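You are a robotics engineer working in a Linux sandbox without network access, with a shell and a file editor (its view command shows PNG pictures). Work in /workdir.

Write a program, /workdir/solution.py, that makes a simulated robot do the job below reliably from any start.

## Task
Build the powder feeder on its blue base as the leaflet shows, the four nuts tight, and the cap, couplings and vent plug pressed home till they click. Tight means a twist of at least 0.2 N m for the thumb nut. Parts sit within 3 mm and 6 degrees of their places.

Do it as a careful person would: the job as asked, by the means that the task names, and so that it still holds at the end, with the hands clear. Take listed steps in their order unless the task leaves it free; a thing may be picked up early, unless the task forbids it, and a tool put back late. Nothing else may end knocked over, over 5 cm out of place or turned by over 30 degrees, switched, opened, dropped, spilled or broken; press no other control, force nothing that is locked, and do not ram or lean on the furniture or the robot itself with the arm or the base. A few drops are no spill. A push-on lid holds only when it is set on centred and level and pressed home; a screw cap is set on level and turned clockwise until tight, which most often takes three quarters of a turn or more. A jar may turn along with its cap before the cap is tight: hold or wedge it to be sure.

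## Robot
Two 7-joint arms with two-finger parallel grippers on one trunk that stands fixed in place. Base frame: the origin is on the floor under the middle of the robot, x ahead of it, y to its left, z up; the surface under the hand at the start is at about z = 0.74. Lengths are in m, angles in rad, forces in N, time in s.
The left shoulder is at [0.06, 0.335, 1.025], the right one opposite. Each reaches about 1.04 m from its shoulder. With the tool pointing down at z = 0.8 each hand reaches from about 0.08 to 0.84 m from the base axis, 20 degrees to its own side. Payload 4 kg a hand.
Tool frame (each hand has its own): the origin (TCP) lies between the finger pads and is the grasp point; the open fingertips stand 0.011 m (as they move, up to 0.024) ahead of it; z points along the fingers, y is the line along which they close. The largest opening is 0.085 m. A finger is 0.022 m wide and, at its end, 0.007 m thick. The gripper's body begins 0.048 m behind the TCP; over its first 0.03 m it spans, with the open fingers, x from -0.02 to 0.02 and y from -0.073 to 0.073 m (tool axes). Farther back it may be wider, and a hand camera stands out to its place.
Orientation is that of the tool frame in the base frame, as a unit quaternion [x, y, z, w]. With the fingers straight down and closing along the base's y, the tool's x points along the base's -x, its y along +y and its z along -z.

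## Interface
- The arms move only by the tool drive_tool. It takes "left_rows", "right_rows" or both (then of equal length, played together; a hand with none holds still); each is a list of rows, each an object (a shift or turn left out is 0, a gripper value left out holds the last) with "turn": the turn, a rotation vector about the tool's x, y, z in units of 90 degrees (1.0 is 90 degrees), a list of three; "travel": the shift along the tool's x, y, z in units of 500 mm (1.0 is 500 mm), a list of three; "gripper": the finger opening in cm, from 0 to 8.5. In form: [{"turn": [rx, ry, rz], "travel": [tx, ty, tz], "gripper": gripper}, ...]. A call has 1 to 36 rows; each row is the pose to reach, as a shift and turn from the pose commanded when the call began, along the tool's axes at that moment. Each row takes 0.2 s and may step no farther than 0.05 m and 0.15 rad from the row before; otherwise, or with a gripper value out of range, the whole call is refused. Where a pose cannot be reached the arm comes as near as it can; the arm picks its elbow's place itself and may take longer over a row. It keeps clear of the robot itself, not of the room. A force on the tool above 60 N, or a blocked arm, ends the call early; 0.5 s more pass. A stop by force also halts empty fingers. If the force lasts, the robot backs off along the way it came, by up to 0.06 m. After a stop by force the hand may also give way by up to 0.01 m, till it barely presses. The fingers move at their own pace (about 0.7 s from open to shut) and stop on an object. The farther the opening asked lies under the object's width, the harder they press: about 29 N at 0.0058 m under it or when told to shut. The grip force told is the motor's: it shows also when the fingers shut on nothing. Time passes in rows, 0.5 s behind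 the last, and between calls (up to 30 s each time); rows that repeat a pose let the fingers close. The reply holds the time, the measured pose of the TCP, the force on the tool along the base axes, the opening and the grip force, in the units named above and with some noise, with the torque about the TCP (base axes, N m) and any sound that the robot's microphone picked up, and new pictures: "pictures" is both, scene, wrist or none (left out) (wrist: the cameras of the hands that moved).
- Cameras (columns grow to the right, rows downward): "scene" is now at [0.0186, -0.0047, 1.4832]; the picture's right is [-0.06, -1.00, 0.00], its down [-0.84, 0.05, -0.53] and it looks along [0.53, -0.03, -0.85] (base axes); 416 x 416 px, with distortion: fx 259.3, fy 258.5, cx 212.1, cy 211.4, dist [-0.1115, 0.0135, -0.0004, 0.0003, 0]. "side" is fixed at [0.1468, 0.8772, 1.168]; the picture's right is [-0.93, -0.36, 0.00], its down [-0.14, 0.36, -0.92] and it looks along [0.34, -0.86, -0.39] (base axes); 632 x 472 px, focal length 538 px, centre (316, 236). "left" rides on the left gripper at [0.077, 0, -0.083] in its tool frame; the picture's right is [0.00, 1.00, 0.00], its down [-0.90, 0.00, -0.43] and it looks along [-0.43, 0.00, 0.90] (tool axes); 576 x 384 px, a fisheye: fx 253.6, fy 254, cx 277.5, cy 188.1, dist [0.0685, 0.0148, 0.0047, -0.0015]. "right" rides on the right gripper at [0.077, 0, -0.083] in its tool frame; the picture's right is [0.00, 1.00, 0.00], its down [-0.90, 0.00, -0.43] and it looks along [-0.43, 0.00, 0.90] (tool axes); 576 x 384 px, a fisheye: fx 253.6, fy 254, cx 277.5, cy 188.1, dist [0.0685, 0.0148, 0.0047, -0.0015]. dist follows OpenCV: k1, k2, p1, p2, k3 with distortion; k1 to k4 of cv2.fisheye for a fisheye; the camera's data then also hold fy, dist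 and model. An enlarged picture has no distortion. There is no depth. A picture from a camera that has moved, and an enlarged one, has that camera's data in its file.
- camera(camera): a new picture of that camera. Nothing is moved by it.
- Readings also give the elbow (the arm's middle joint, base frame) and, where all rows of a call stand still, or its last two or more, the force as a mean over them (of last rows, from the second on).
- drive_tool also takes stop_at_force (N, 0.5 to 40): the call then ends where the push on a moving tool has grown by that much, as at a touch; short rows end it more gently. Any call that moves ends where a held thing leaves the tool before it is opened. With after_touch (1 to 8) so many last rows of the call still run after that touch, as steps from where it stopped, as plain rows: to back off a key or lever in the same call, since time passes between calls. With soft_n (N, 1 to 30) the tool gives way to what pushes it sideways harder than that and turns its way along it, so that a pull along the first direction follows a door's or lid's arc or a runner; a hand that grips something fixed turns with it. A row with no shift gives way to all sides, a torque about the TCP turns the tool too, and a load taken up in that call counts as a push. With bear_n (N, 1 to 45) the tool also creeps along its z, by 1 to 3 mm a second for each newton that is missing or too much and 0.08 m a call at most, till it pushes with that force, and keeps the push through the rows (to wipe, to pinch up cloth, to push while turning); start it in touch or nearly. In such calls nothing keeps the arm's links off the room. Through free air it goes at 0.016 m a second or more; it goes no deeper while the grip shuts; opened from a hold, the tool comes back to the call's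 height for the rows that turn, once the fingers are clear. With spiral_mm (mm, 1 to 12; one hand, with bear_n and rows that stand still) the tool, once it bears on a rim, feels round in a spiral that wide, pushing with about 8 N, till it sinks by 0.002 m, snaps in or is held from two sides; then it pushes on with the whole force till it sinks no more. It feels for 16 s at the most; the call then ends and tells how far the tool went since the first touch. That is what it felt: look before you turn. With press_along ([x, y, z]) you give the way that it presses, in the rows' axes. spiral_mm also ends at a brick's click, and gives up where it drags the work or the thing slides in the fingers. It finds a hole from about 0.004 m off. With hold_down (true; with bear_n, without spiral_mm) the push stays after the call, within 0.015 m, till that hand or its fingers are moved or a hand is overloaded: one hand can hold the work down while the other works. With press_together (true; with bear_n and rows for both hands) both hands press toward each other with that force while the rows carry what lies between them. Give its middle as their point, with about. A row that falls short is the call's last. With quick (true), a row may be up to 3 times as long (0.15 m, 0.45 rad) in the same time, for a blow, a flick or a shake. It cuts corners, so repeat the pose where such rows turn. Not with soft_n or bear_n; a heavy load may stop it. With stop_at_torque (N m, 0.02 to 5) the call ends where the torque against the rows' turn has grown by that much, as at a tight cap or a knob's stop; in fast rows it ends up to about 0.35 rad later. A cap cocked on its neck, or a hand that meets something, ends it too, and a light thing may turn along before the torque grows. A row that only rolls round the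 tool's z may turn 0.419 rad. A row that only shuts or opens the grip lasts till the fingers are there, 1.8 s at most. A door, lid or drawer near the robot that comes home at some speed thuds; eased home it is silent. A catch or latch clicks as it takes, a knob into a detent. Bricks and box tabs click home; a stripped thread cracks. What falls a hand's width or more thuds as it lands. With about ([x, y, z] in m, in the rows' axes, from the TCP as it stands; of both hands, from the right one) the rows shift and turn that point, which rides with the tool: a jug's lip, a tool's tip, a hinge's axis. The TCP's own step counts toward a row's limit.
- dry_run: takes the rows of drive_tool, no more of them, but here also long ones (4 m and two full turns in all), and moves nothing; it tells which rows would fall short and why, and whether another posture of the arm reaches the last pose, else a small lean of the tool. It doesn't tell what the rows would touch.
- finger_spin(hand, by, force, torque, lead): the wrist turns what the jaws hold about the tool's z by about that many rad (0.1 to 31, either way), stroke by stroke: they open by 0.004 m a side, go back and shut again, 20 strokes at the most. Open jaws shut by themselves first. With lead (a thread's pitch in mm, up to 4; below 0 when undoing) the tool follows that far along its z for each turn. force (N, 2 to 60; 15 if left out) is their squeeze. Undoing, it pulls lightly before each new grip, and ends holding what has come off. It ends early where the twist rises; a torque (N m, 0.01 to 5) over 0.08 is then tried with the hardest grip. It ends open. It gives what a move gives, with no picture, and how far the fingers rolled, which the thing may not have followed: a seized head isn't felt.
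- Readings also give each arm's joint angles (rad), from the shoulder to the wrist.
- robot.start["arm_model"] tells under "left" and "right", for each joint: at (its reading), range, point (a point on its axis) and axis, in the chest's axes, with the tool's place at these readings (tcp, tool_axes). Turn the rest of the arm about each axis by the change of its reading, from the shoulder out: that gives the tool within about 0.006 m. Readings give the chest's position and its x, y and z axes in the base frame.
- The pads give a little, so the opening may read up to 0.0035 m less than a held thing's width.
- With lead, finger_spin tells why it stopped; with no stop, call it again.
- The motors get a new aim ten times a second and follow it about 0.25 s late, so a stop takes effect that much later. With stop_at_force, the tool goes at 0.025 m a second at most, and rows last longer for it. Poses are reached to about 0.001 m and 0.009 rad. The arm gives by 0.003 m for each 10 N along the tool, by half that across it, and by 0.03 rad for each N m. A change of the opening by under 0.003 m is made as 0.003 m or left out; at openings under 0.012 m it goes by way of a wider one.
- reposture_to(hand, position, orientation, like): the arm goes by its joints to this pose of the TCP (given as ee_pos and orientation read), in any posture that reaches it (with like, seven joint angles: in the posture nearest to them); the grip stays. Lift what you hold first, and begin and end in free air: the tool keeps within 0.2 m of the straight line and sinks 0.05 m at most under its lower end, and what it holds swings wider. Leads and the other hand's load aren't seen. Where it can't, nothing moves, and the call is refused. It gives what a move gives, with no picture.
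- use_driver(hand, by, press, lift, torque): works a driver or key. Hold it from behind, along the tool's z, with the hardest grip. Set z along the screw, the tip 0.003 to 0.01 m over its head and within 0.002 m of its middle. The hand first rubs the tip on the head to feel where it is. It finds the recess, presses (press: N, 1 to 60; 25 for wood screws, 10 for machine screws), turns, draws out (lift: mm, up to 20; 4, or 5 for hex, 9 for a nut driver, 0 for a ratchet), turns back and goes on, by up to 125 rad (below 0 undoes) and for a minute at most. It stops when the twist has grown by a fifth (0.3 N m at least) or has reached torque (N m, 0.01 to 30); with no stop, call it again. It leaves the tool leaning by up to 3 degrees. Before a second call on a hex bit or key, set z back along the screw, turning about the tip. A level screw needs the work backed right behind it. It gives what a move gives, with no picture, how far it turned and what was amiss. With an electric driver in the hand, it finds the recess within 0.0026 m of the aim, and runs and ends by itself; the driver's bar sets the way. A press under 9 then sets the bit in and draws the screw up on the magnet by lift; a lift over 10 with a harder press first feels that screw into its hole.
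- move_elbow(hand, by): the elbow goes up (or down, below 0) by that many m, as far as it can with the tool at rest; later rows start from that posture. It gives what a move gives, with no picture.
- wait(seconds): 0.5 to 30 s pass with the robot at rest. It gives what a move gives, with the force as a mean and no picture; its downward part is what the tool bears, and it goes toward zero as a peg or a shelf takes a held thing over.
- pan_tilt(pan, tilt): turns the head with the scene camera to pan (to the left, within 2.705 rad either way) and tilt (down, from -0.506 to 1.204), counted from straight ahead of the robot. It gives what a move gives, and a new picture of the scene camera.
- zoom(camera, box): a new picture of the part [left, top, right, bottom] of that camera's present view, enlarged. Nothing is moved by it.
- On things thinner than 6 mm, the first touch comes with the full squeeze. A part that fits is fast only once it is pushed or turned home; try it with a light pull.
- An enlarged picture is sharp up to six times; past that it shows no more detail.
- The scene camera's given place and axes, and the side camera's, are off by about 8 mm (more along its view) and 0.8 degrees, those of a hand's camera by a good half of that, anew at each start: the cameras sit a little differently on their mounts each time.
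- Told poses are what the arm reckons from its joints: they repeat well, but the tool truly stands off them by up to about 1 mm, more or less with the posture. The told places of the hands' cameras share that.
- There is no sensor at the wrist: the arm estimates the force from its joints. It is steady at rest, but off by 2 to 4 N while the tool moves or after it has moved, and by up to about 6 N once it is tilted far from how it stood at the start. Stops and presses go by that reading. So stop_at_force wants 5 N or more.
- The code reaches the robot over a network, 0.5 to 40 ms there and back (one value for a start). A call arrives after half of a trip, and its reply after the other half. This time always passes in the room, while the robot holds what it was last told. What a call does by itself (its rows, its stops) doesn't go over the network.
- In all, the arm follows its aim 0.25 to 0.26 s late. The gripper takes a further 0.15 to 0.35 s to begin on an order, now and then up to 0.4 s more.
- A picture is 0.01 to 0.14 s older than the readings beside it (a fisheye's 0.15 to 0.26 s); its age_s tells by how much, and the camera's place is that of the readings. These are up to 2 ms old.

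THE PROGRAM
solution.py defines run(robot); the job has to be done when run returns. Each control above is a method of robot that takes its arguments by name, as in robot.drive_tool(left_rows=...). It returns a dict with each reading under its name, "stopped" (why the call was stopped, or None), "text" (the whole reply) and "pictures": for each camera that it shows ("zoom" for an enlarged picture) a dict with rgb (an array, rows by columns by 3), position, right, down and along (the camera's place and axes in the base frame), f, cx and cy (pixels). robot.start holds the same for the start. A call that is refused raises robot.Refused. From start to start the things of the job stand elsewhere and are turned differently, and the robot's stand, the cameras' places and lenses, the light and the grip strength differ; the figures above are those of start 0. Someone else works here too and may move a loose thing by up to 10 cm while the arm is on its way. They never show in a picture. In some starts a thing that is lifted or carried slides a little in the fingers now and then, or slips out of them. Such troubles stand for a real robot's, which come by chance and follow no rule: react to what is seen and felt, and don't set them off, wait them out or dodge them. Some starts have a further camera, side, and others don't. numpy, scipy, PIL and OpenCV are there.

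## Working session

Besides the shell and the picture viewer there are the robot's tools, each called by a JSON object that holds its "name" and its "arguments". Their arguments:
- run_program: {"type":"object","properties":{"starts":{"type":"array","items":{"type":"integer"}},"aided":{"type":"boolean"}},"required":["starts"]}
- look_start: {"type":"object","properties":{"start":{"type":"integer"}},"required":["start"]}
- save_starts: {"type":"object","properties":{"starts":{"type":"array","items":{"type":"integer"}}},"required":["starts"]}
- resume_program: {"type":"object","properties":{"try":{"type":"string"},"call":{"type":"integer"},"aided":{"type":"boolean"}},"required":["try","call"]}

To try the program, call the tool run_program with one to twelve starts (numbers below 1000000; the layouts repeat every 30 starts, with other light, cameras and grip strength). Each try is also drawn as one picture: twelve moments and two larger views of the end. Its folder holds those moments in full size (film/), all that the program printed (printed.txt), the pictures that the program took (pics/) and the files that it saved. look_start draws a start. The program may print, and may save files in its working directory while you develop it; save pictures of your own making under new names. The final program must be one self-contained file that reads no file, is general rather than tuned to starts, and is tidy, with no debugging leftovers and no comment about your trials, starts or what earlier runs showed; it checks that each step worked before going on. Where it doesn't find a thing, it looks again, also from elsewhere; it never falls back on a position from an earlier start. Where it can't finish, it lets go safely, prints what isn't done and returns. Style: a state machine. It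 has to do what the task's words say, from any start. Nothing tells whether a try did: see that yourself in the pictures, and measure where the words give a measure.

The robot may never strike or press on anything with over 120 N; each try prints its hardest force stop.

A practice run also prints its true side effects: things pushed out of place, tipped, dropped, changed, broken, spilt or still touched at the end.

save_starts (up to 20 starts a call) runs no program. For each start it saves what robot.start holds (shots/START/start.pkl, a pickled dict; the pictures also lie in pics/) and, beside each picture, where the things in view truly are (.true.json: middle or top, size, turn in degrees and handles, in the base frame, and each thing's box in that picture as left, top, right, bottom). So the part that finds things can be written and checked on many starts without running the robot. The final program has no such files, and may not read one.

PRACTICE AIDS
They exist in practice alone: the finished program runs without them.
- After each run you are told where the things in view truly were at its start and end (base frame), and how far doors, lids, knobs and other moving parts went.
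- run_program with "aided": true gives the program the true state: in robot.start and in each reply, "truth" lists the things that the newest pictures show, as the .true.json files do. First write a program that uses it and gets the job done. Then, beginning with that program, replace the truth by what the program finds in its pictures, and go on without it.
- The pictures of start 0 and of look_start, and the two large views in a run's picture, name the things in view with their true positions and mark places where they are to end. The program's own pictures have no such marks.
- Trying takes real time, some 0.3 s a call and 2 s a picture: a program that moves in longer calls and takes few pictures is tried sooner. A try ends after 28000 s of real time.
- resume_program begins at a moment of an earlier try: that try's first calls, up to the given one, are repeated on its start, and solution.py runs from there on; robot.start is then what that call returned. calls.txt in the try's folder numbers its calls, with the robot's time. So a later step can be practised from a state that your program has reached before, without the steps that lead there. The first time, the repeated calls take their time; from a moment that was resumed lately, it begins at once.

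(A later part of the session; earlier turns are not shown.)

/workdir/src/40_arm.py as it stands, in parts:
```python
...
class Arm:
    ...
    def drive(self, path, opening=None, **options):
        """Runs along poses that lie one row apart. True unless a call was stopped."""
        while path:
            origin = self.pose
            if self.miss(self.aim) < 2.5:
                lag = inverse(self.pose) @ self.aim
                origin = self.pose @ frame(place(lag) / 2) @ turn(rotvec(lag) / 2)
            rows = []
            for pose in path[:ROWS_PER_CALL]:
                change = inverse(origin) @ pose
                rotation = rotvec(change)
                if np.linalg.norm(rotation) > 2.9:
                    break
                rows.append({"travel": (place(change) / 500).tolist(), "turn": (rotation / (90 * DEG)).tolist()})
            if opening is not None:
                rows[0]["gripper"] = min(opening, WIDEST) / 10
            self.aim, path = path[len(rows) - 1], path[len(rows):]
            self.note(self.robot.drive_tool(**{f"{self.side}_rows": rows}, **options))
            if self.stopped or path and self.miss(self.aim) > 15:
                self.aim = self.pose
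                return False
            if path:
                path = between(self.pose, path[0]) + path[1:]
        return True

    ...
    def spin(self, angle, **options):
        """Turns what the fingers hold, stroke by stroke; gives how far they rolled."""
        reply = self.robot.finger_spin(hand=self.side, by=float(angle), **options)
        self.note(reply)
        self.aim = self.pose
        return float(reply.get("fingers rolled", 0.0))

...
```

View /tmp/m.png

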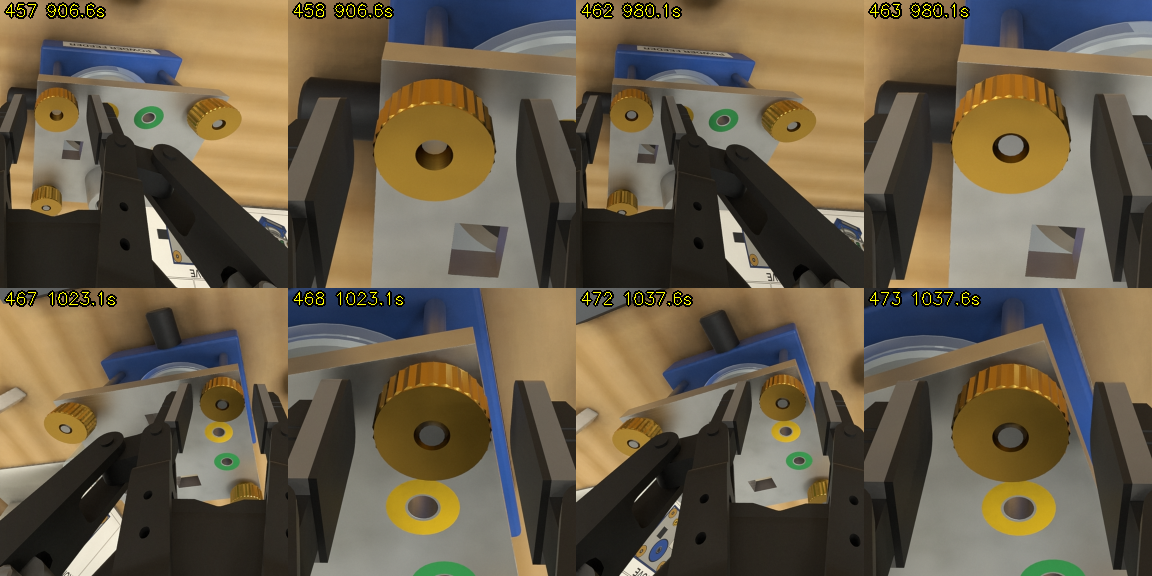

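View /workdir/runs/027_start123/film.png

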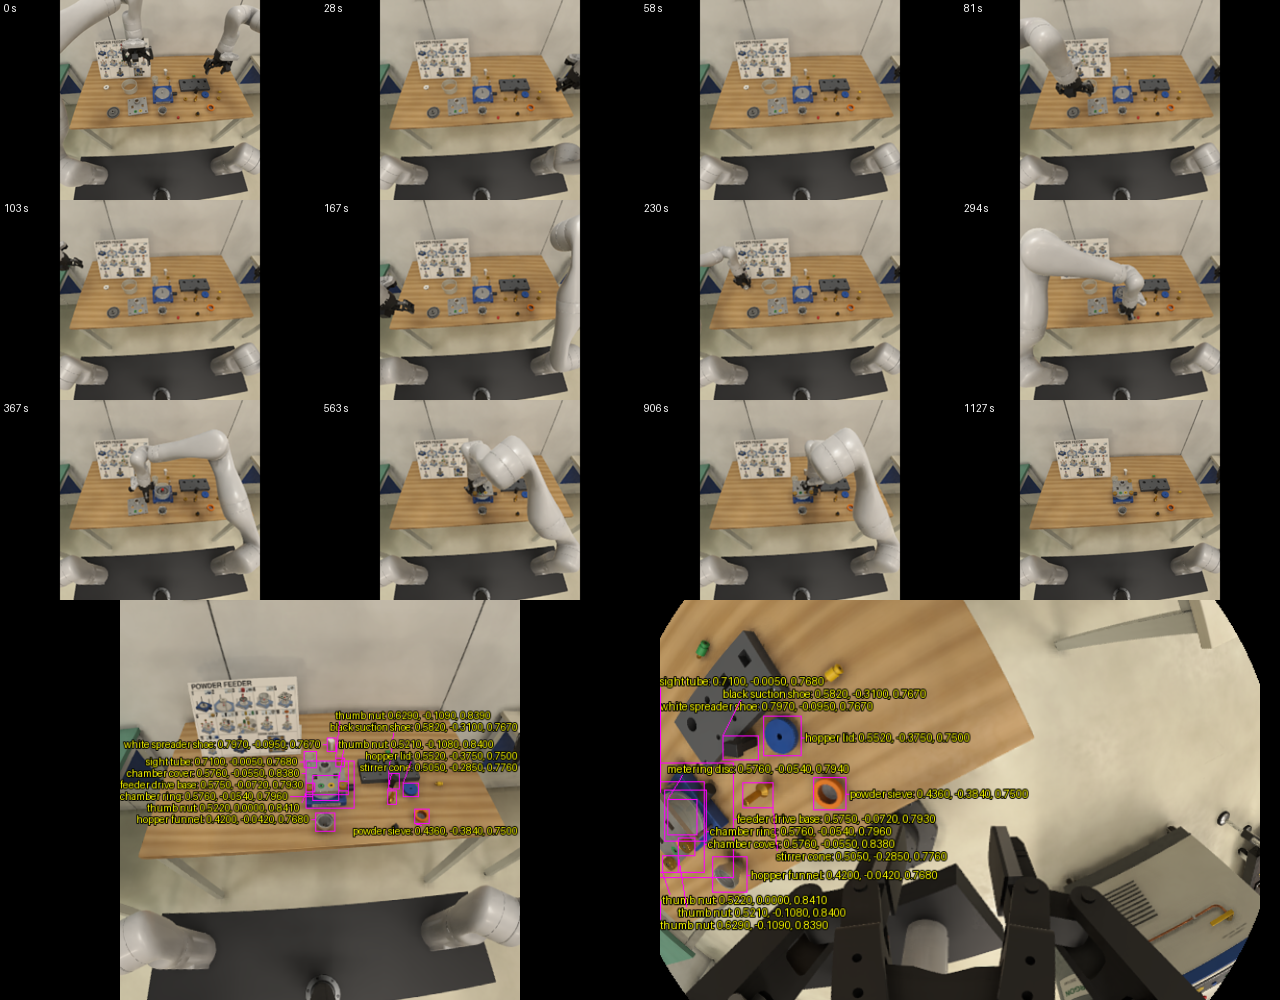

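```bash
cd /workdir; awk '{print $1,$2,$4}' runs/027_start123/calls.txt | sed -n '250,440p' | sed 's/drive_tool/d/;s/finger_spin/SPIN/' | tr '\n' ';'; cat dev/zooms.py; cat dev/t_case.py; cat dev/devlib.py
```

```text
250 315.0 d;251 316.3 d;252 319.2 d;253 320.8 d;254 321.9 d;255 322.9 wait;256 322.9 zoom;257 327.3 d;258 328.3 wait;259 328.3 zoom;260 328.4 zoom;261 330.6 d;262 331.6 wait;263 331.6 zoom;264 331.7 zoom;265 333.2 d;266 335.3 d;267 336.4 d;268 337.4 wait;269 337.4 zoom;270 338.5 d;271 343.0 d;272 344.0 wait;273 344.0 zoom;274 344.0 zoom;275 347.0 d;276 348.0 wait;277 348.0 zoom;278 348.3 zoom;279 348.3 zoom;280 349.6 d;281 350.4 d;282 351.1 d;283 353.4 d;284 354.5 d;285 355.8 d;286 356.8 wait;287 356.8 zoom;288 361.7 d;289 366.8 d;290 367.8 wait;291 367.8 zoom;292 367.9 zoom;293 369.9 d;294 370.9 wait;295 370.9 zoom;296 370.9 zoom;297 372.5 d;298 374.4 d;299 376.4 d;300 377.4 wait;301 377.4 zoom;302 378.6 d;303 382.2 d;304 383.2 wait;305 383.2 zoom;306 383.3 zoom;307 385.0 d;308 386.0 wait;309 386.0 zoom;310 386.9 zoom;311 386.9 zoom;312 387.8 d;313 388.7 d;314 389.4 d;315 391.9 d;316 393.0 d;317 394.1 d;318 395.2 wait;319 395.2 zoom;320 399.0 d;321 400.0 wait;322 400.0 zoom;323 402.6 d;324 403.7 wait;325 403.7 zoom;326 405.1 d;327 406.7 d;328 408.5 d;329 409.5 wait;330 409.5 zoom;331 410.6 d;332 413.1 d;333 414.1 wait;334 414.1 zoom;335 414.2 zoom;336 416.1 d;337 417.1 wait;338 417.1 zoom;339 417.2 zoom;340 417.3 zoom;341 418.6 d;342 419.5 d;343 420.2 d;344 421.5 d;345 422.6 d;346 423.6 wait;347 423.6 zoom;348 423.6 zoom;349 424.6 d;350 489.4 SPIN;351 490.4 wait;352 490.4 zoom;353 490.4 zoom;354 491.3 d;355 562.8 SPIN;356 563.8 wait;357 563.8 zoom;358 563.8 zoom;359 565.2 d;360 571.7 d;361 572.7 wait;362 572.7 zoom;363 574.3 d;364 575.3 wait;365 575.4 zoom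;366 576.8 d;367 578.3 d;368 579.6 d;369 580.6 wait;370 580.6 zoom;371 581.8 d;372 583.4 d;373 584.7 d;374 585.8 d;375 587.3 d;376 588.3 wait;377 588.3 zoom;378 588.3 zoom;379 588.4 zoom;380 588.4 zoom;381 591.2 d;382 592.3 wait;383 592.3 zoom;384 593.9 d;385 594.9 wait;386 594.9 zoom;387 596.4 d;388 597.9 d;389 599.2 d;390 600.2 wait;391 600.2 zoom;392 601.4 d;393 604.4 d;394 605.4 wait;395 605.5 zoom;396 605.5 zoom;397 607.2 d;398 608.2 wait;399 608.2 zoom;400 608.4 zoom;401 608.4 zoom;402 609.9 d;403 610.6 d;404 611.5 d;405 612.8 d;406 614.4 d;407 615.4 wait;408 615.4 zoom;409 615.4 zoom;410 616.3 d;411 680.2 SPIN;412 681.2 wait;413 681.2 zoom;414 681.3 zoom;415 682.2 d;416 742.5 SPIN;417 743.5 wait;418 743.5 zoom;419 743.6 zoom;420 744.5 d;421 808.9 SPIN;422 809.9 wait;423 809.9 zoom;424 810.0 zoom;425 811.3 d;426 815.3 d;427 816.3 wait;428 816.3 zoom;429 819.0 d;430 820.0 wait;431 820.0 zoom;432 821.7 d;433 823.4 d;434 824.7 d;435 825.7 wait;436 825.7 zoom;437 826.9 d;438 830.4 d;439 831.4 wait;440 831.4 zoom;"""zooms.py RUN START CALL0 CALL1 cols scale: montage of the zoom pictures between two calls"""
exec(open('/workdir/dev/devlib.py').read())
run,s,c0,c1,cols=map(int,sys.argv[1:6]); d0=f'/workdir/runs/{run:03d}_start{s}'
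C=[l.split() for l in open(d0+'/calls.txt') if l.split()[-1]=='zoom']
F=sorted(glob.glob(d0+'/pics/*_zoom.png'),key=lambda f:int(os.path.basename(f).split('_')[0]))
ims=[label(cv2.resize(np.array(Image.open(f).convert('RGB')),None,fx=float(sys.argv[6]),fy=float(sys.argv[6]),interpolation=cv2.INTER_AREA),f'{c[0]} {c[1]}s') for c,f in zip(C,F) if c0<=int(c[0])<=c1]
print(len(ims)); tile(ims,cols)
"""offline: t_case.py run:start:name:x:y:z:lean:yaw ... plans a part's way from a pose (its middle) with the ideal robot"""
exec(open('/workdir/dev/t_plan.py').read().split('VERB=sys.argv')[0])
VERB=True
def world_at(run,s,name):
    P,ext,leaf=pickle.load(open(f'/workdir/runs/{run:03d}_start{s}/world.pkl','rb')); w=World(); w.extent,w.leaflet=ext,leaf
    for i,t in enumerate(w.things):
        if P[i] is not None: t.pose,t.lost,t.eye=P[i],False,place(P[i])+400*Z
    for st in itertools.takewhile(lambda st: st.part!=name or st.only_ready,STEPS):
        if st.only_ready: continue
        seat=w.named(st.receiver).pose@frame(st.spot)@shift(z=7*(st.part=='nut'))
        if not w.fitted_at(KINDS[st.part],seat):
            t=next(t for t in w.things if t.kind.name==st.part and not t.fitted); t.pose,t.fitted=seat,True
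    return w
def case(a):
    global JOB
    run,s,name,*n=a.split(':'); x,y,z,lean,yaw=map(float,n); w=world_at(int(run),int(s),name); th=w.named(name)
    th.pose=frame((x,y,z))@turn_z((yaw+180*(lean>90))*DEG)@turn_y(lean*DEG)@frame(-th.kind.model.middle)
    if z==0: th.pose=raised(th.pose,TABLE_Z-th.heights[0])
    print('==',a,'heights',np.array(th.heights),'base',place(w.base.pose),flush=True)
    JOB=J(Fake()); JOB.world=w; JOB.unchecked=[]; JOB.steps=[next(x for x in STEPS if x.part==name and not x.only_ready)]; t0=time.time()
    def survey():
        for a in JOB.arms: a.reposture(a.parked)
        JOB.surveyed=True; return State.CHOOSE
    JOB.survey=survey; JOB.search=lambda: State.DONE
    return JOB
if __name__=='__main__':
  for a in sys.argv[1:]:
    t0=time.time(); case(a).run(); print('   cpu %.0f'%(time.time()-t0),flush=True)
import glob,pickle,sys,os,time
from PIL import Image
for _f in sorted(glob.glob('/workdir/src/[0-9]*.py')):
    exec(compile(open(_f).read(),_f,'exec'))
def wrap(angle, period=2 * math.pi):
    return (angle + period / 2) % period - period / 2
np.set_printoptions(precision=2,suppress=True,linewidth=160)
def tile(ims,cols,path='/tmp/m.png',scale=1):
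    ims=[cv2.resize(i,None,fx=scale,fy=scale,interpolation=cv2.INTER_AREA) if scale!=1 else i for i in ims]
    h=max(i.shape[0] for i in ims);w=max(i.shape[1] for i in ims)
    W=np.zeros((h*((len(ims)+cols-1)//cols),w*cols,3),np.uint8)
    for k,i in enumerate(ims):
        if i.ndim==2: i=np.dstack([i]*3)
        W[h*(k//cols):h*(k//cols)+i.shape[0],w*(k%cols):w*(k%cols)+i.shape[1]]=i
    Image.fromarray(W).save(path)
def label(im,t,y=16):
    im=np.ascontiguousarray(im).copy(); cv2.putText(im,str(t),(4,y),0,.55,(0,0,0),3); cv2.putText(im,str(t),(4,y),0,.55,(255,255,0),1); return im
def draw(view,things,others=(),up=1,col=True):
    im=cv2.resize(view.rgb,None,fx=up,fy=up,interpolation=cv2.INTER_CUBIC) if up!=1 else view.rgb.copy()
    for m,p in things:
        o=Outline(view,m,p,[t for t in things if t[0] is not m or t[1] is not p]+list(others))
        if not len(o): continue
        off,w=o.offsets(3)
        for u,a,b in zip(o.uv,off,w):
            c=(0,255,0) if b>0.2 and abs(a)<1.3 else (255,0,255)
            if up==1: im[int(u[1]),int(u[0])]=c
            else: cv2.circle(im,(int(u[0]*up),int(u[1]*up)),1,c,-1)
    return im
def ortho(view,pose,half,res,z=0):
    g=np.arange(-half,half,res)+res/2
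    xx,yy=np.meshgrid(g,-g)
    return sample(view.rgb,view.project(apply(pose,np.dstack([xx,yy,np.full_like(xx,z)]))))
from scipy.spatial import cKDTree
def fit_dims(build,P,pose,views,spread=(3,3,0,0,0,.1),reaches=(2,1.5,1,1,.7,.5,.4,.3,.3),sp=2.0,fixed=(),others=(),vfree=0.15):
    "P: dict of params; each view gets a little own shift"
    P=dict(P); names=[n for n in P if n not in fixed]; n=len(names); nv=len(views)
    S=np.r_[spread,[sp]*n,[vfree]*(3*nv)]; tot=np.zeros(len(S)); dv=np.zeros((nv,3))
    for reach in reaches:
        m=build(**P); ms=[build(**{**P,k:P[k]+1e-4}) for k in names]
        rows=[];offs=[];ws=[]
        for iv,v in enumerate(views):
            pv=shift(*dv[iv])@pose
            o=Outline(v,m,pv,others)
            if len(o)<5: continue
            px=max(reach*o.scale,1.5); a,w=o.offsets(px)
            eye=apply(inverse(pv),v.eye); L=m.edges(eye,5.0/o.scale)[0]; idx=cKDTree(L).query(o.local)[1]
            sl=o.slopes(place(pv)); J=np.zeros((len(o),n+3*nv))
            for j,mm in enumerate(ms):
                L2=mm.edges(eye,5.0/o.scale)[0]
                if len(L2)!=len(L): continue
                J[:,j]=(((L2[idx]-L[idx])/1e-4)@pose[:3,:3].T*sl[:,:3]).sum(1)
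            J[:,n+3*iv:n+3*iv+3]=sl[:,:3]
            rows.append(np.hstack([sl,J])*S/px);offs.append(a/px);ws.append(w)
        ch=robust_step(np.vstack(rows),np.concatenate(offs),np.concatenate(ws),tot); tot+=ch; ch=ch*S
        pose=moved(pose,ch[:6]); dv+=ch[6+n:].reshape(-1,3)
        for j,k in enumerate(names): P[k]+=ch[6+j]
    m=build(**P)
    print({k:round(float(x),2) for k,x in P.items()},place(pose),round(heading(pose)/DEG,2),'sup',np.array([support(m,shift(*d)@pose,[v],others) for v,d in zip(views,dv)]))
    return P,pose,m,dv
import json
def load_view(run,n,mount=None,riders=()):
    f=glob.glob(f'/workdir/runs/{run:03d}_*/pics/{n:03d}_zoom.png')[0]
    d=json.load(open(f[:-3]+'json')); d['rgb']=np.array(Image.open(f).convert('RGB'))
    return View(d,TOLD_MOUNT if mount is None else mount,riders)
def load_survey(s,run=15):
    d=pickle.load(open(f'/workdir/runs/{run:03d}_start{s}/survey.pkl','rb')); V=[]
    for x in d['views']:
        v=View.__new__(View); v.__dict__.update(x); v.riders=[(gripper(x['opening']),v.tool)]; V.append(v)
    for h in('left','right'):
        W=[v for v in V if v.side==h]; w=wood_tint(W)
        for v in W: v.wood=w
    return V
def truth(s):
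    return json.load(open(glob.glob(f'/workdir/shots/{s%30}/pics/*scene.true.json')[0]))['things']

def mosaic(V,fn=lambda v:v.rgb,res=1.5,z=740,div=1):
    xx,yy=np.meshgrid(np.arange(1050,150,-res),np.arange(750,-750,-res),indexing='ij'); P=np.dstack([xx,yy,np.full_like(xx,z)]).reshape(-1,3)
    acc=None; ws=np.zeros(len(P))+1e-12
    for v in V:
        k=v.shows(P); d=unit(P[k]-v.eye); w=(-d[:,2])**40
        val=sample(fn(v),v.project(P[k])/div).reshape(k.sum(),-1)
        if acc is None: acc=np.zeros((len(P),val.shape[1]))
        acc[k]+=val*w[:,None]; ws[k]+=w
    return (acc/ws[:,None]).reshape(xx.shape+(-1,))
TNAME={'feeder drive base':'base','glide ring':'glide ring','metering disc':'disc','chamber ring':'chamber ring','chamber cover':'cover','white spreader shoe':'white shoe','black suction shoe':'black shoe','hopper funnel':'funnel','stirrer cone':'stirrer','sight tube':'sight tube','powder sieve':'sieve','hopper lid':'lid','red hub cap':'cap','thumb nut':'nut'}
def stations_of(V):
    S=[]
    for v in V:
        if S and np.linalg.norm(S[-1][0].eye-v.eye)<5: S[-1].append(v)
        else: S.append([v])
    return [Station(x) for x in S]

def run_views(run,start,t0=0,t1=1e9):
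    "list of (time, side, View) of a logged run"
    import re
    d0=f'/workdir/runs/{run:03d}_start{start}'
    times=[float(l.split()[1]) for l in open(d0+'/calls.txt') if l.split()[-1]=='zoom']
    files=sorted(glob.glob(d0+'/pics/*_zoom.png'),key=lambda f:int(os.path.basename(f).split('_')[0]))
    moves=[(float(m[1]),m[2],float(m[3])) for l in open(d0+'/log.txt') if (m:=re.match(r'\d+ (\d+)s   (?:drive|repos|finge) ([lr]) .* w([0-9.]+) g',l))]
    M=pickle.load(open(d0+'/mounts.pkl','rb')); out=[]
    for t,f in zip(times,files):
        if not t0<=t<=t1: continue
        _,h,w=[m for m in moves if m[0]<=t-0.2][-1]; side='left' if h=='l' else 'right'
        d=json.load(open(f[:-3]+'json')); d['rgb']=np.array(Image.open(f).convert('RGB'))
        mount,wood,off=M[side]; d['position']=np.array(d['position'])-off/1000
        out.append((t,side,View(d,mount,[(gripper(w),np.eye(4))],wood)))
    return out
def log_time(run,start,call):
    return next(float(l.split()[1][:-1]) for l in open(f'/workdir/runs/{run:03d}_start{start}/log.txt') if l.split()[0].isdigit() and int(l.split()[0])>=call)

def views_at(run,s,call,dt=0.9):
    t=log_time(run,s,call); return [v for _,_,v in run_views(run,s,t-dt,t+dt)]
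```

```bash
cd /workdir; python dev/zooms.py 027 123 362 386 3 0.7
```

```text
9
```

View /tmp/m.png

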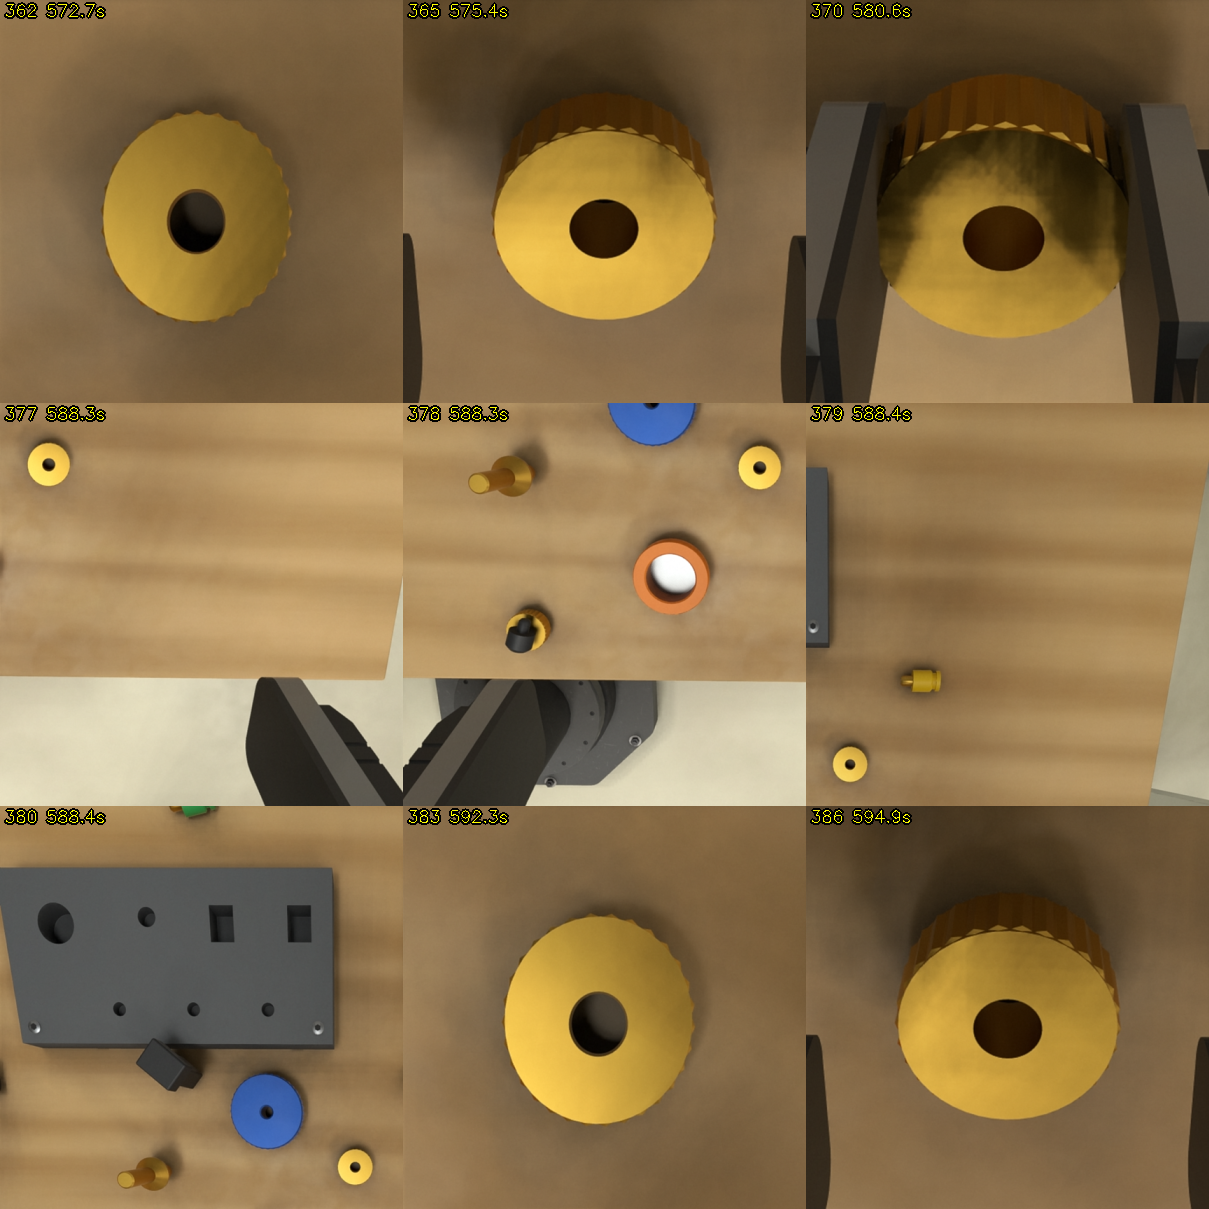

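```bash
cd /workdir; ls -d runs/*_start{3,33,63,93,123} 2>/dev/null; for d in runs/*_start{33,63}; do echo $d; grep -h "found \(nut\|vent\)" $d/log.txt | head -8; grep -h ">> \(nut\|vent\)" $d/log.txt | head; tail -3 $d/printed.txt; done; python dev/zooms.py 027 123 1 40 5 0.5
```

```text
runs/015_start3
runs/017_start3
runs/018_start3
runs/019_start33
runs/023_start63
runs/027_start123
runs/019_start33
99 94s  found nut 0.78 [ 526.43 -220.21  747.5 ] lean 0 yaw -0
99 94s  found nut 0.77 [ 514.69 -473.09  747.5 ] lean 0 yaw 0
99 94s  found nut 0.75 [ 749.   -114.63  747.5 ] lean 0 yaw -0
99 94s  found vent plug 0.49 [ 395.75 -285.36  748.94] lean 90 yaw 160
99 94s  found nut 0.74 [ 394.15 -279.6   747.5 ] lean 0 yaw 0
240 286s >> vent plug l PARK rack c5.3 hc1.7 w18 | d545 t-45 s0.39 room 25 | d674 t45 s0.23 room 21
272 337s >> vent plug r CLICK  c0.1 hc0.0 w18 | d567 t0 s0.00 room 16 | d676 t0 s0.21 room 25
The feeder is built.
runs/023_start63
99 98s  found nut 0.84 [ 746.73 -114.03  747.5 ] lean 0 yaw -0
99 98s  found nut 0.84 [ 524.49 -219.04  747.5 ] lean 0 yaw 0
99 98s  found nut 0.82 [ 513.79 -472.05  747.5 ] lean 0 yaw 0
99 98s  found vent plug 0.48 [ 394.64 -272.94  748.94] lean 90 yaw 164
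99 98s  found nut 0.76 [ 393.46 -278.48  747.5 ] lean 0 yaw -0
580 784s  found nut 0.91 [ 483.33 -154.17  747.5 ] lean 0 yaw 0
580 784s  found nut 0.86 [ 429.22 -149.29  747.5 ] lean 0 yaw 0
580 784s  found vent plug 0.76 [409.93  11.25 748.94] lean 90 yaw -119
470 632s >> nut r RUN_DOWN  c0.1 hc0.0 w28 | d485 t0 s0.31 room 23 | d591 t0 s0.00 room 12
497 662s >> nut r SCREW  c0.2 hc0.0 w28 | d480 t0 s0.33 room 25 | d632 t0 s0.00 room 12
524 692s >> nut r SCREW  c3.2 hc0.0 w28 | d726 t0 s0.93 room 19 | d536 t0 s0.00 room 12
540 716s >> vent plug r PARK  c0.1 hc0.1 w18 | d437 t-18 s0.00 room 17 | d625 t-18 s0.00 room 25
556 743s >> nut l SCREW  c1.3 hc0.0 w28 | d700 t0 s0.67 room 25 | d654 t0 s0.00 room 12
580 784s >> nut l SCREW  c0.1 hc0.0 w28 | d611 t0 s0.02 room 12 | d654 t0 s0.00 room 12
609 822s >> nut l SCREW  c0.4 hc0.0 w28 | d648 t0 s0.05 room 9 | d676 t0 s0.22 room 12
1424 1796s >> vent plug l PARK  c8.5 hc0.3 w18 | d469 t-37 s0.32 room 11 | d451 t-37 s0.00 room 22
1437 1828s >> vent plug r PARK  c9.2 hc0.3 w18 | d679 t-37 s0.50 room 10 | d557 t-37 s0.12 room 25
1656 2175s >> vent plug r PARK  c10.8 hc2.1 w23 | d541 t10 s0.13 room 17 | d592 t10 s0.04 room 25
Setback in align: the sieve slipped out of the fingers
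Setback in pick: the sieve slipped out of the fingers
The feeder is built.
14
```

View /tmp/m.png

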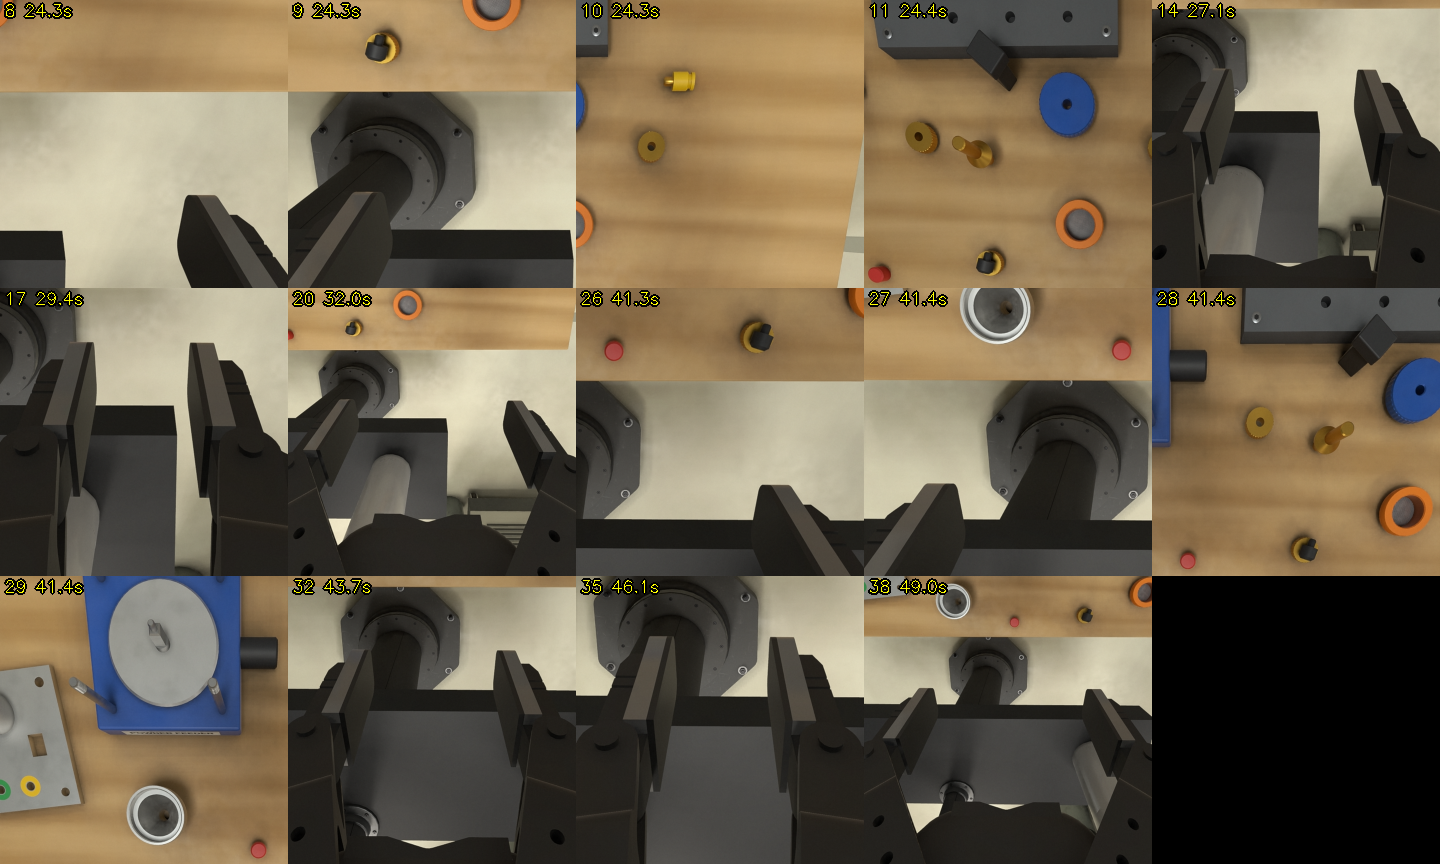

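```bash
cd /workdir; sed -n 60,380p src/50_planner.py
```

```text
@dataclass(frozen=True, eq=False)
class Hold:
    """A part at the pose start between the fingers; held is its pose in the tool's frame."""

    width: float
    start: np.ndarray
    held: np.ndarray
    cost: float = 0.0
    rough: bool = False


@dataclass(frozen=True, eq=False)
class Hop:
    """One arm's taking of a thing and putting it on a seat."""

    cost: float
    arm: Arm = None
    thing: Thing = None
    hold: Hold = None
    seat: Seat = None

    @property
    def take(self):
        return self.thing.pose @ inverse(self.hold.held)

    @property
    def put(self):
        return self.seat.goal @ inverse(self.hold.held)


def cheapest(hops):
    return min(hops, key=lambda hop: hop.cost, default=Hop(math.inf))


def grip_lines(kind, pose):
    """Each grip, the part's pose to go with it, its line's pose, and how far its two touches lie aside."""
    for grip in kind.grips:
        spin, point = turn_z(grip.spin), shift(0, grip.offset, grip.height)
        yield (grip, pose, pose @ point @ spin, 0.0) if kind.turns else (grip, pose @ spin, pose @ spin @ point, 0.0)
    if abs(pose[2, 2]) > 0.7:
        return
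    points = apply(pose, kind.model.corners)
    for yaw in np.arange(0, 180, 15) * DEG:
        local = apply(turn_z(-yaw), points)
        near, far = (local[side * local[:, 1] > (side * local[:, 1]).max() - 0.5].mean(0) for side in (-1, 1))
        width, aside = local[:, 1].max() - local[:, 1].min(), np.linalg.norm((far - near)[::2])
        for offset in (0, -4, 4, -8, 8) if width < WIDEST - 10 and aside < 0.4 * width else ():
            line = turn_z(yaw) @ frame((near + far) / 2 + offset * X)
            yield Grip(width, 0, 0, rough=True), pose, line, aside / 2 + abs(offset)


def holds(kind, pose, seat):
    """The ways to hold a part that keep the fingertips clear where it is and on the seat."""
    steepest = 0.15 if len(kind.grips) > 2 else 0.4
    twins = [pose @ turn_z(angle) for angle in np.linspace(0, 2 * math.pi, kind.turns or 24, endpoint=False)]
    pose = max(twins, key=lambda twin: round(twin[2, :3] @ seat.rest[2, :3], 2))
    for grip, start, line, aside in grip_lines(kind, pose):
        closing, up_there = line[:3, 1], start[:3, :3] @ seat.rest[2, :3]
        if abs(closing[2]) > steepest or abs(closing @ up_there) > 0.15:
            continue
        if grip.rough and (seat.receiver or max(up_there[2], seat.rest[2, 2]) < 0.95):
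            continue
        points, tip = apply(start, kind.model.corners), fingertip(grip.width)
        tips = list(itertools.product((-PAD_WIDTH / 2, PAD_WIDTH / 2), (-grip.width / 2, grip.width / 2), [tip]))
        floors = [(up, place(start) @ up + grip.floor - drop if start[:3, 2] @ up > 0.9 and grip.floor
                   else (points @ up).min() + SKIM) for up, drop in ((up_there, seat.drop), (Z, 0.0))]
        slanted = frame(place(line)) @ swing(closing * [1, 1, 0], closing)
        for side, tilt in itertools.product((-90 * DEG, 90 * DEG), TILTS):
            tool = slanted @ pointing_down(0, math.atan2(closing[1], closing[0]) + side, tilt) @ shift(z=BITE - tip)
            for up, floor in floors:
                tool = frame(up * max(floor - (apply(tool, tips) @ up).min(), 0)) @ tool
            x, _, z = apply(inverse(tool), place(line))
            bite = min(tip - z, PAD_WIDTH / 2 - abs(x) - aside)
            if bite > -1 and tool[:3, 2] @ up_there < 0:
                weak = (max(3 - bite, 0) / 2.5) ** 2 * (3 if seat.finish is Finish.CLICK else 1)
                cost = weak + 0.5 * tilt ** 2 + 0.5 * tilt ** 4 + 20 * closing[2] ** 2 + 2 * grip.rough
                yield Hold(grip.width, start, inverse(tool) @ start, cost, grip.rough)


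def gap_to(model, pose, points):
    """How near a shape comes to points, as far as it matters."""
    local = apply(inverse(pose), points)
    near = np.all((local > model.low - AMPLE) & (local < model.high + AMPLE), axis=1)
    return model.distance(local[near]).min(initial=AMPLE)


class Planner:
    """Plans grips and ways among the things on the table, but for the one at hand, and any foreseen shapes."""

    def __init__(self, world, arms, shunned, thing=None, foreseen=()):
        self.world, self.arms, self.shunned, self.thing = world, arms, shunned, thing
        self.shapes, self.costs = [*world.shapes(thing), *foreseen], {}
        self.cloud = np.vstack([np.zeros((0, 3)), *(apply(pose, points) for model, pose in self.shapes
                                                    for points in (model.skin[0], model.corners))])

    # Room

    def room_at_work(self, tool, opening):
        """The room around a hand whose fingertips skim what they work on."""
        hand = hand_model(round(opening))
        corners = apply(tool, hand.corners)
        beside = self.cloud[self.cloud[:, 2] > corners[:, 2].min() - 0.5]
        return min(gap_to(hand, tool, beside), corners[hand.corners[:, 2] < -40, 2].min() - TABLE_Z - 2,
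                   self.world.extent[1][0] - corners[:, 0].max())

    def tall_points(self):
        return KDTree(self.cloud[self.cloud[:, 2] > TABLE_Z + TALLEST_PART])

    def room_for_arm(self, arm, tool):
        distances, _ = self.tall_points.query(arm.sweep(tool), distance_upper_bound=ARM_RADIUS + AMPLE)
        return min(distances.min() - ARM_RADIUS, AMPLE)

    def room_on_way(self, arm, tool, opening, floor=TABLE_Z):
        """The room around an arm, its hand and its load."""
        room = self.room_for_arm(arm, tool)
        hand = swept_hand(*sorted((round(opening), round(arm.opening))))
        for model, pose in [(hand, np.eye(4)), *([arm.load] if arm.load else [])]:
            corners = apply(tool @ pose, model.corners)
            near = self.cloud[self.cloud[:, 2] > corners[:, 2].min() - AMPLE]
            room = min(room, gap_to(model, tool @ pose, near), corners[:, 2].min() - floor,
                       self.world.extent[1][0] - corners[:, 0].max() + AMPLE)
        return room

    def opening_for(self, tool, width):
        """The opening that shares the room between the part and its neighbours."""
        return width + 2 * max((2, 3.5, 5, 7), key=lambda gap: min(gap, self.room_at_work(tool, width + 2 * gap)))

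    def share_hidden(self, arm, tool, point, but=None):
        """How much of a point's surroundings is hidden from the camera by things that are not part of them."""
        shapes = [(model, pose) for model, pose in self.shapes
                  if (but is None or pose is not but.pose) and gap_to(model, pose, point[None]) > 6]
        return hidden(place(tool @ arm.mount), circle(point + 2 * Z, 12, 10, fewest=8)[0], shapes).mean()

    def dislike(self, arm, tool):
        """The cost of a pose at which the arm has failed before."""
        return sum(1.5 for other, pose in self.shunned if other is arm and apart(pose, tool) < 50)

    def hindrance(self, arm, tool, width, point, but=None):
        """The cost of working at a pose: for lack of room or sight, and for earlier failures."""
        key = (arm.side, round(width), *np.round(tool[:3, 3]), *np.round(20 * tool[:3, :3]).ravel())
        if key not in self.costs:
            room = min(self.room_at_work(tool, width + 4), 2 * (self.room_for_arm(arm, tool) - BERTH))
            self.costs[key] = math.inf
            if room > 0.8:
                blind = self.share_hidden(arm, raised(tool, 25), point, but)
                self.costs[key] = (max(12 - room, 0) / 6) ** 2 + 2 * blind + 5 * blind ** 4 + self.dislike(arm, tool)
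        return self.costs[key]

    def fouls(self, hold):
        """Whether the hand would touch the thing with more than its fingers' ends."""
        points = apply(hold.held, self.thing.kind.model.skin[0])
        points = points[points[:, 2] < fingertip(hold.width) - PAD_LENGTH]
        return hand_model(round(hold.width + 4)).distance(points).min(initial=0) < 0

    # Hops

    def hop(self, pose, seat, bound=math.inf, in_hand=None):
        """The cheapest hop of the thing from a pose, or from the hand, to a seat."""
        kind, best = self.thing.kind, Hop(bound)
        arms, options = ([in_hand.arm], [in_hand.hold]) if in_hand else (self.arms, list(holds(kind, pose, seat)))
        if not options:
            return Hop(math.inf)
        turns = kind.turns if seat.receiver and kind.turns else 24
        seats = [seat.spun(2 * math.pi * k / turns) for k in range(turns)]
        grasps = np.array([inverse(hold.held) for hold in options])
        takes = np.array([hold.start for hold in options]) @ grasps
        puts = np.array([seat.goal for seat in seats]) @ grasps[:, None]
        tilt = np.arccos(np.clip(-puts[..., 2, 2], -1, 1))
        tilt_cost = np.where(tilt < STEEPEST.get(seat.finish, 6 * DEG) + 5 * DEG * bool(in_hand),
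                             (0.8 if seat.finish is Finish.PARK else 2.5) * tilt ** 2, np.inf)
        costs = np.array([tilt_cost + arm.effort(puts) + 0.1 * (arm.miss(arm.parked) < 20) for arm in arms])
        if not in_hand:
            costs += np.array([arm.effort(takes) + [hold.cost for hold in options] for arm in arms])[..., None]
        middle = apply(pose, kind.model.middle)
        for a, h, s in zip(*np.unravel_index(np.argsort(costs, axis=None), costs.shape)):
            cost, width = costs[a, h, s], options[h].width
            if cost >= best.cost:
                break
            cost += 0 if in_hand else self.hindrance(arms[a], takes[h], width, middle)
            if cost < best.cost:
                cost += self.hindrance(arms[a], puts[h, s], width, seats[s].mouth, seat.receiver)
            if cost < best.cost and (in_hand or not self.fouls(options[h])):
                best = Hop(cost, arms[a], self.thing, options[h], seats[s])
        return best if best.arm else Hop(math.inf)

    def free_spots(self):
        """Places on the table with room for the thing, where both arms reach well."""
        from_edge = inland(GROUND, self.world.extent)
        free = from_edge > 0
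        cells = np.round((self.cloud[:, :2] - GROUND[0, 0, :2]) / CELL).astype(int)
        free[tuple(np.clip(cells, 0, np.array(free.shape) - 1).T)] = False
        spare = CELL * ndimage.distance_transform_edt(free) - self.thing.kind.model.radius
        from_feeder = np.linalg.norm((GROUND - place(self.world.base.pose))[..., :2], axis=2)
        worth = (2 * np.minimum(spare, 55) + np.minimum(from_edge, 130) + np.minimum(from_feeder, FEEDER_YARD)
                 - np.linalg.norm((GROUND[..., :2] - (440, 0)) * (0.7, 0.5), axis=2))
        worth[spare < 12] = -np.inf
        spots = []
        while len(spots) < 7 and worth.max() > -np.inf:
            spots.append(GROUND[np.unravel_index(worth.argmax(), worth.shape)].astype(float))
            worth[np.linalg.norm(GROUND - spots[-1], axis=2) < 90] = -np.inf
        return spots

    def stopovers(self, pose):
        """Seats on which the thing can wait for a new grip; none on which it rests less well."""
        kind, rack = self.thing.kind, self.world.rack
        taken = [thing.middle for thing in self.world.things if thing.loose and thing is not self.thing]
        seats = [Seat(rack, socket, RACK_TOP - socket[2, 3] - SOCKET_DROP, Finish.PARK, drop=SOCKET_DROP)
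                 for socket, spot in zip(kind.sockets, self.world.sockets(kind))
                 if all(np.linalg.norm((middle - place(spot))[:2]) > 25 for middle in taken)]
        rests = [rest for rest in kind.rests[kind.tippy:] if rest[2, 2] > max(pose[2, 2], -0.5) - 0.4]
        return seats + [Seat(None, level(spot), 3.0, Finish.PARK, rest) for rest in rests for spot in self.free_spots]

    def way(self, pose, seat, hops, bound=math.inf, in_hand=None):
        """The first hop of the cheapest way to a seat, with the cost of the whole way."""
        best = self.hop(pose, seat, bound, in_hand)
        for stopover in self.stopovers(pose) if hops > 1 else ():
            left = min(best.cost, bound) - HOP_COST
            first = self.hop(pose, stopover, left, in_hand) if left > 0 else Hop(math.inf)
            if first.arm:
                rest = self.way(first.seat.pose, seat, hops - 1, left - first.cost)
                best = cheapest([best, replace(first, cost=first.cost + HOP_COST + rest.cost)])
        return best

    def aside(self, in_hand=None):
        """The cheapest hop that takes the thing to any stopover."""
        best = Hop(math.inf)
        for stopover in self.stopovers(self.thing.pose):
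            best = cheapest([best, self.hop(self.thing.pose, stopover, best.cost, in_hand)])
        return best

    # Ways through the air

    def lookout(self, spot):
        """The arm and pose for a wide look at a spot of the table; None if there is none."""
        options, stances = [], ((10 * DEG, -22, 0), (28 * DEG, 150, 0.3), (0, -130, 3))
        for arm, (tilt, ahead, extra), height in itertools.product(self.arms, stances, (405, 470)):
            axes = pointing_down((0, 0, 0), 0, tilt)
            pose = frame((spot[0] - ahead, spot[1], TABLE_Z + height) - apply(axes, place(TOLD_MOUNT))) @ axes
            cost = arm.effort(pose) + extra + height / 100 + bool(arm.load) + 0.3 * (arm.outward * spot[1] < 0)
            if cost < math.inf and not self.dislike(arm, pose) and self.room_on_way(arm, pose, WIDEST) > BERTH:
                options.append((cost, arm, pose))
        return min(options, key=lambda option: option[0])[1:] if options else None

    def viewpoint(self, arm, tool, point, opening, but=None):
        """A pose from which the camera sees a point from another side than from the tool's pose.

        A load is kept well over the table.
        """
        sight, options = point - place(tool @ arm.mount), []
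        for share, spin, distance in itertools.product((0, 0.5, 1), np.arange(-150, 181, 30) * DEG,
                                                       (165, 195, 230, 280, 340)):
            axes = frame(axes=(turn_z(spin) @ straightened(tool, share))[:3, :3])
            pose = frame(point - apply(axes, place(arm.mount) + distance * Z)) @ axes
            parallax = angle_between(axes[:3, 2], sight)
            options.append((0.4 * share + 0.6 * abs(spin) + distance / 120 + max(0.5 - parallax, 0) * 10, pose))
        poses = np.array([pose for _, pose in options])
        costs = np.array([cost for cost, _ in options]) + 0.5 * arm.effort(poses)
        costs += bool(arm.load) * np.maximum(1 - inland(poses[:, :3, 3], self.world.extent) / 180, 0)
        best, least = None, math.inf
        for cost, pose in sorted(zip(costs, poses), key=lambda option: option[0]):
            if cost < least and self.room_on_way(arm, pose, opening) > BERTH + 2:
                cost += 3 * self.share_hidden(arm, pose, point, but) + self.dislike(arm, pose)
                if cost < least:
                    best, least = pose, cost
        if best is None:
            raise Setback("there is no place to look from")
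        return best

    def route(self, arm, goal, opening):
        """The lowest free way to a pose, if there is one: up, across and down. It keeps ample room where it can."""
        start, goal = arm.pose, arm.within_reach(goal)
        rooms = [self.room_on_way(arm, end, opening) - 2.5 for end in (start, goal)]
        strain = max(1.0, arm.strain(np.array([start, goal])).max())
        roll = max(LAST_ROLL, arm.farthest_roll([start]) + 0.05)
        far = np.linalg.norm((place(goal) - place(start))[:2]) > 200
        ample, modest = (AMPLE, TABLE_Z + far * (TALLEST_PART - BERTH)), (BERTH - 3, TABLE_Z)
        margins = [(excess, *margin, BERTH) for excess in (0.12, 0.7) for margin in (ample, modest)]
        margins.append((0.7, *modest, NARROW))

        def free(first, poses, need, floor=TABLE_Z):
            return all(self.room_on_way(arm, pose, opening, floor) >= need for pose in stepped(first, poses, 14))

        for (excess, berth, floor, shaft), height, share in itertools.product(
                margins, (0, 25, 55, 90, 130, 180, 240, 310), (0, 1)):
            z = height + min(start[2, 3], goal[2, 3])
            ends = [arm.within_reach(raised(end, max(z - end[2, 3], 0))) for end in (start, goal)]
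            up, down = (self.leg(arm, a, b) for a, b in ((start, ends[0]), (ends[1], goal)))
            across = self.crossing(arm, ends[0], ends[1], share)
            path = up + up[-1:] + across + across[-1:] * bool(down) + down
            if (arm.strain(np.array(path)).max() < strain + excess and arm.farthest_roll(path) < roll
                    and free(ends[0], across, berth, floor) and free(start, up, min(shaft, rooms[0]))
                    and free(ends[1], down, min(shaft, rooms[1]))):
                return stepped(start, path, ROW_SHIFT + 8)
        return []

    def aloft(self, arm, ends):
        """Poses over two ends, high enough for a swing by the joints, and within the arm's range."""
        line = np.linspace(place(ends[0]), place(ends[1]), 5)
        near = (np.linalg.norm((self.cloud[:, None] - line)[..., :2], axis=2) < 280).any(1)
        z = self.cloud[near, 2].max(initial=TABLE_Z + 110) + 85 + (arm.load[0].high[2] if arm.load else 0)
        found = []
        for end in ends:
            over, home = (raised(pose, max(z, end[2, 3]) - pose[2, 3]) for pose in (end, arm.parked))
            found.append(next((pose for pose in [over, *between(over, home)] if arm.strain(pose) < 0.97), home))
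        return found

    @staticmethod
    def leg(arm, start, end):
        return [arm.within_reach(pose) for pose in between(start, end)] if apart(start, end) > 1 else []

    @staticmethod
    def crossing(arm, start, end, share):
        """A way that keeps the hand's roll within its range, with that share of the lean taken out."""
        a, b = straightened(start, share), straightened(end, share)
        paths = [between(start, a)[:-1] + between(a, b, extra_roll=extra)[:-1] + between(b, end)
                 for extra in (0, -2 * math.pi, 2 * math.pi)]
        return [arm.within_reach(pose) for pose in min(paths, key=arm.farthest_roll)]
```

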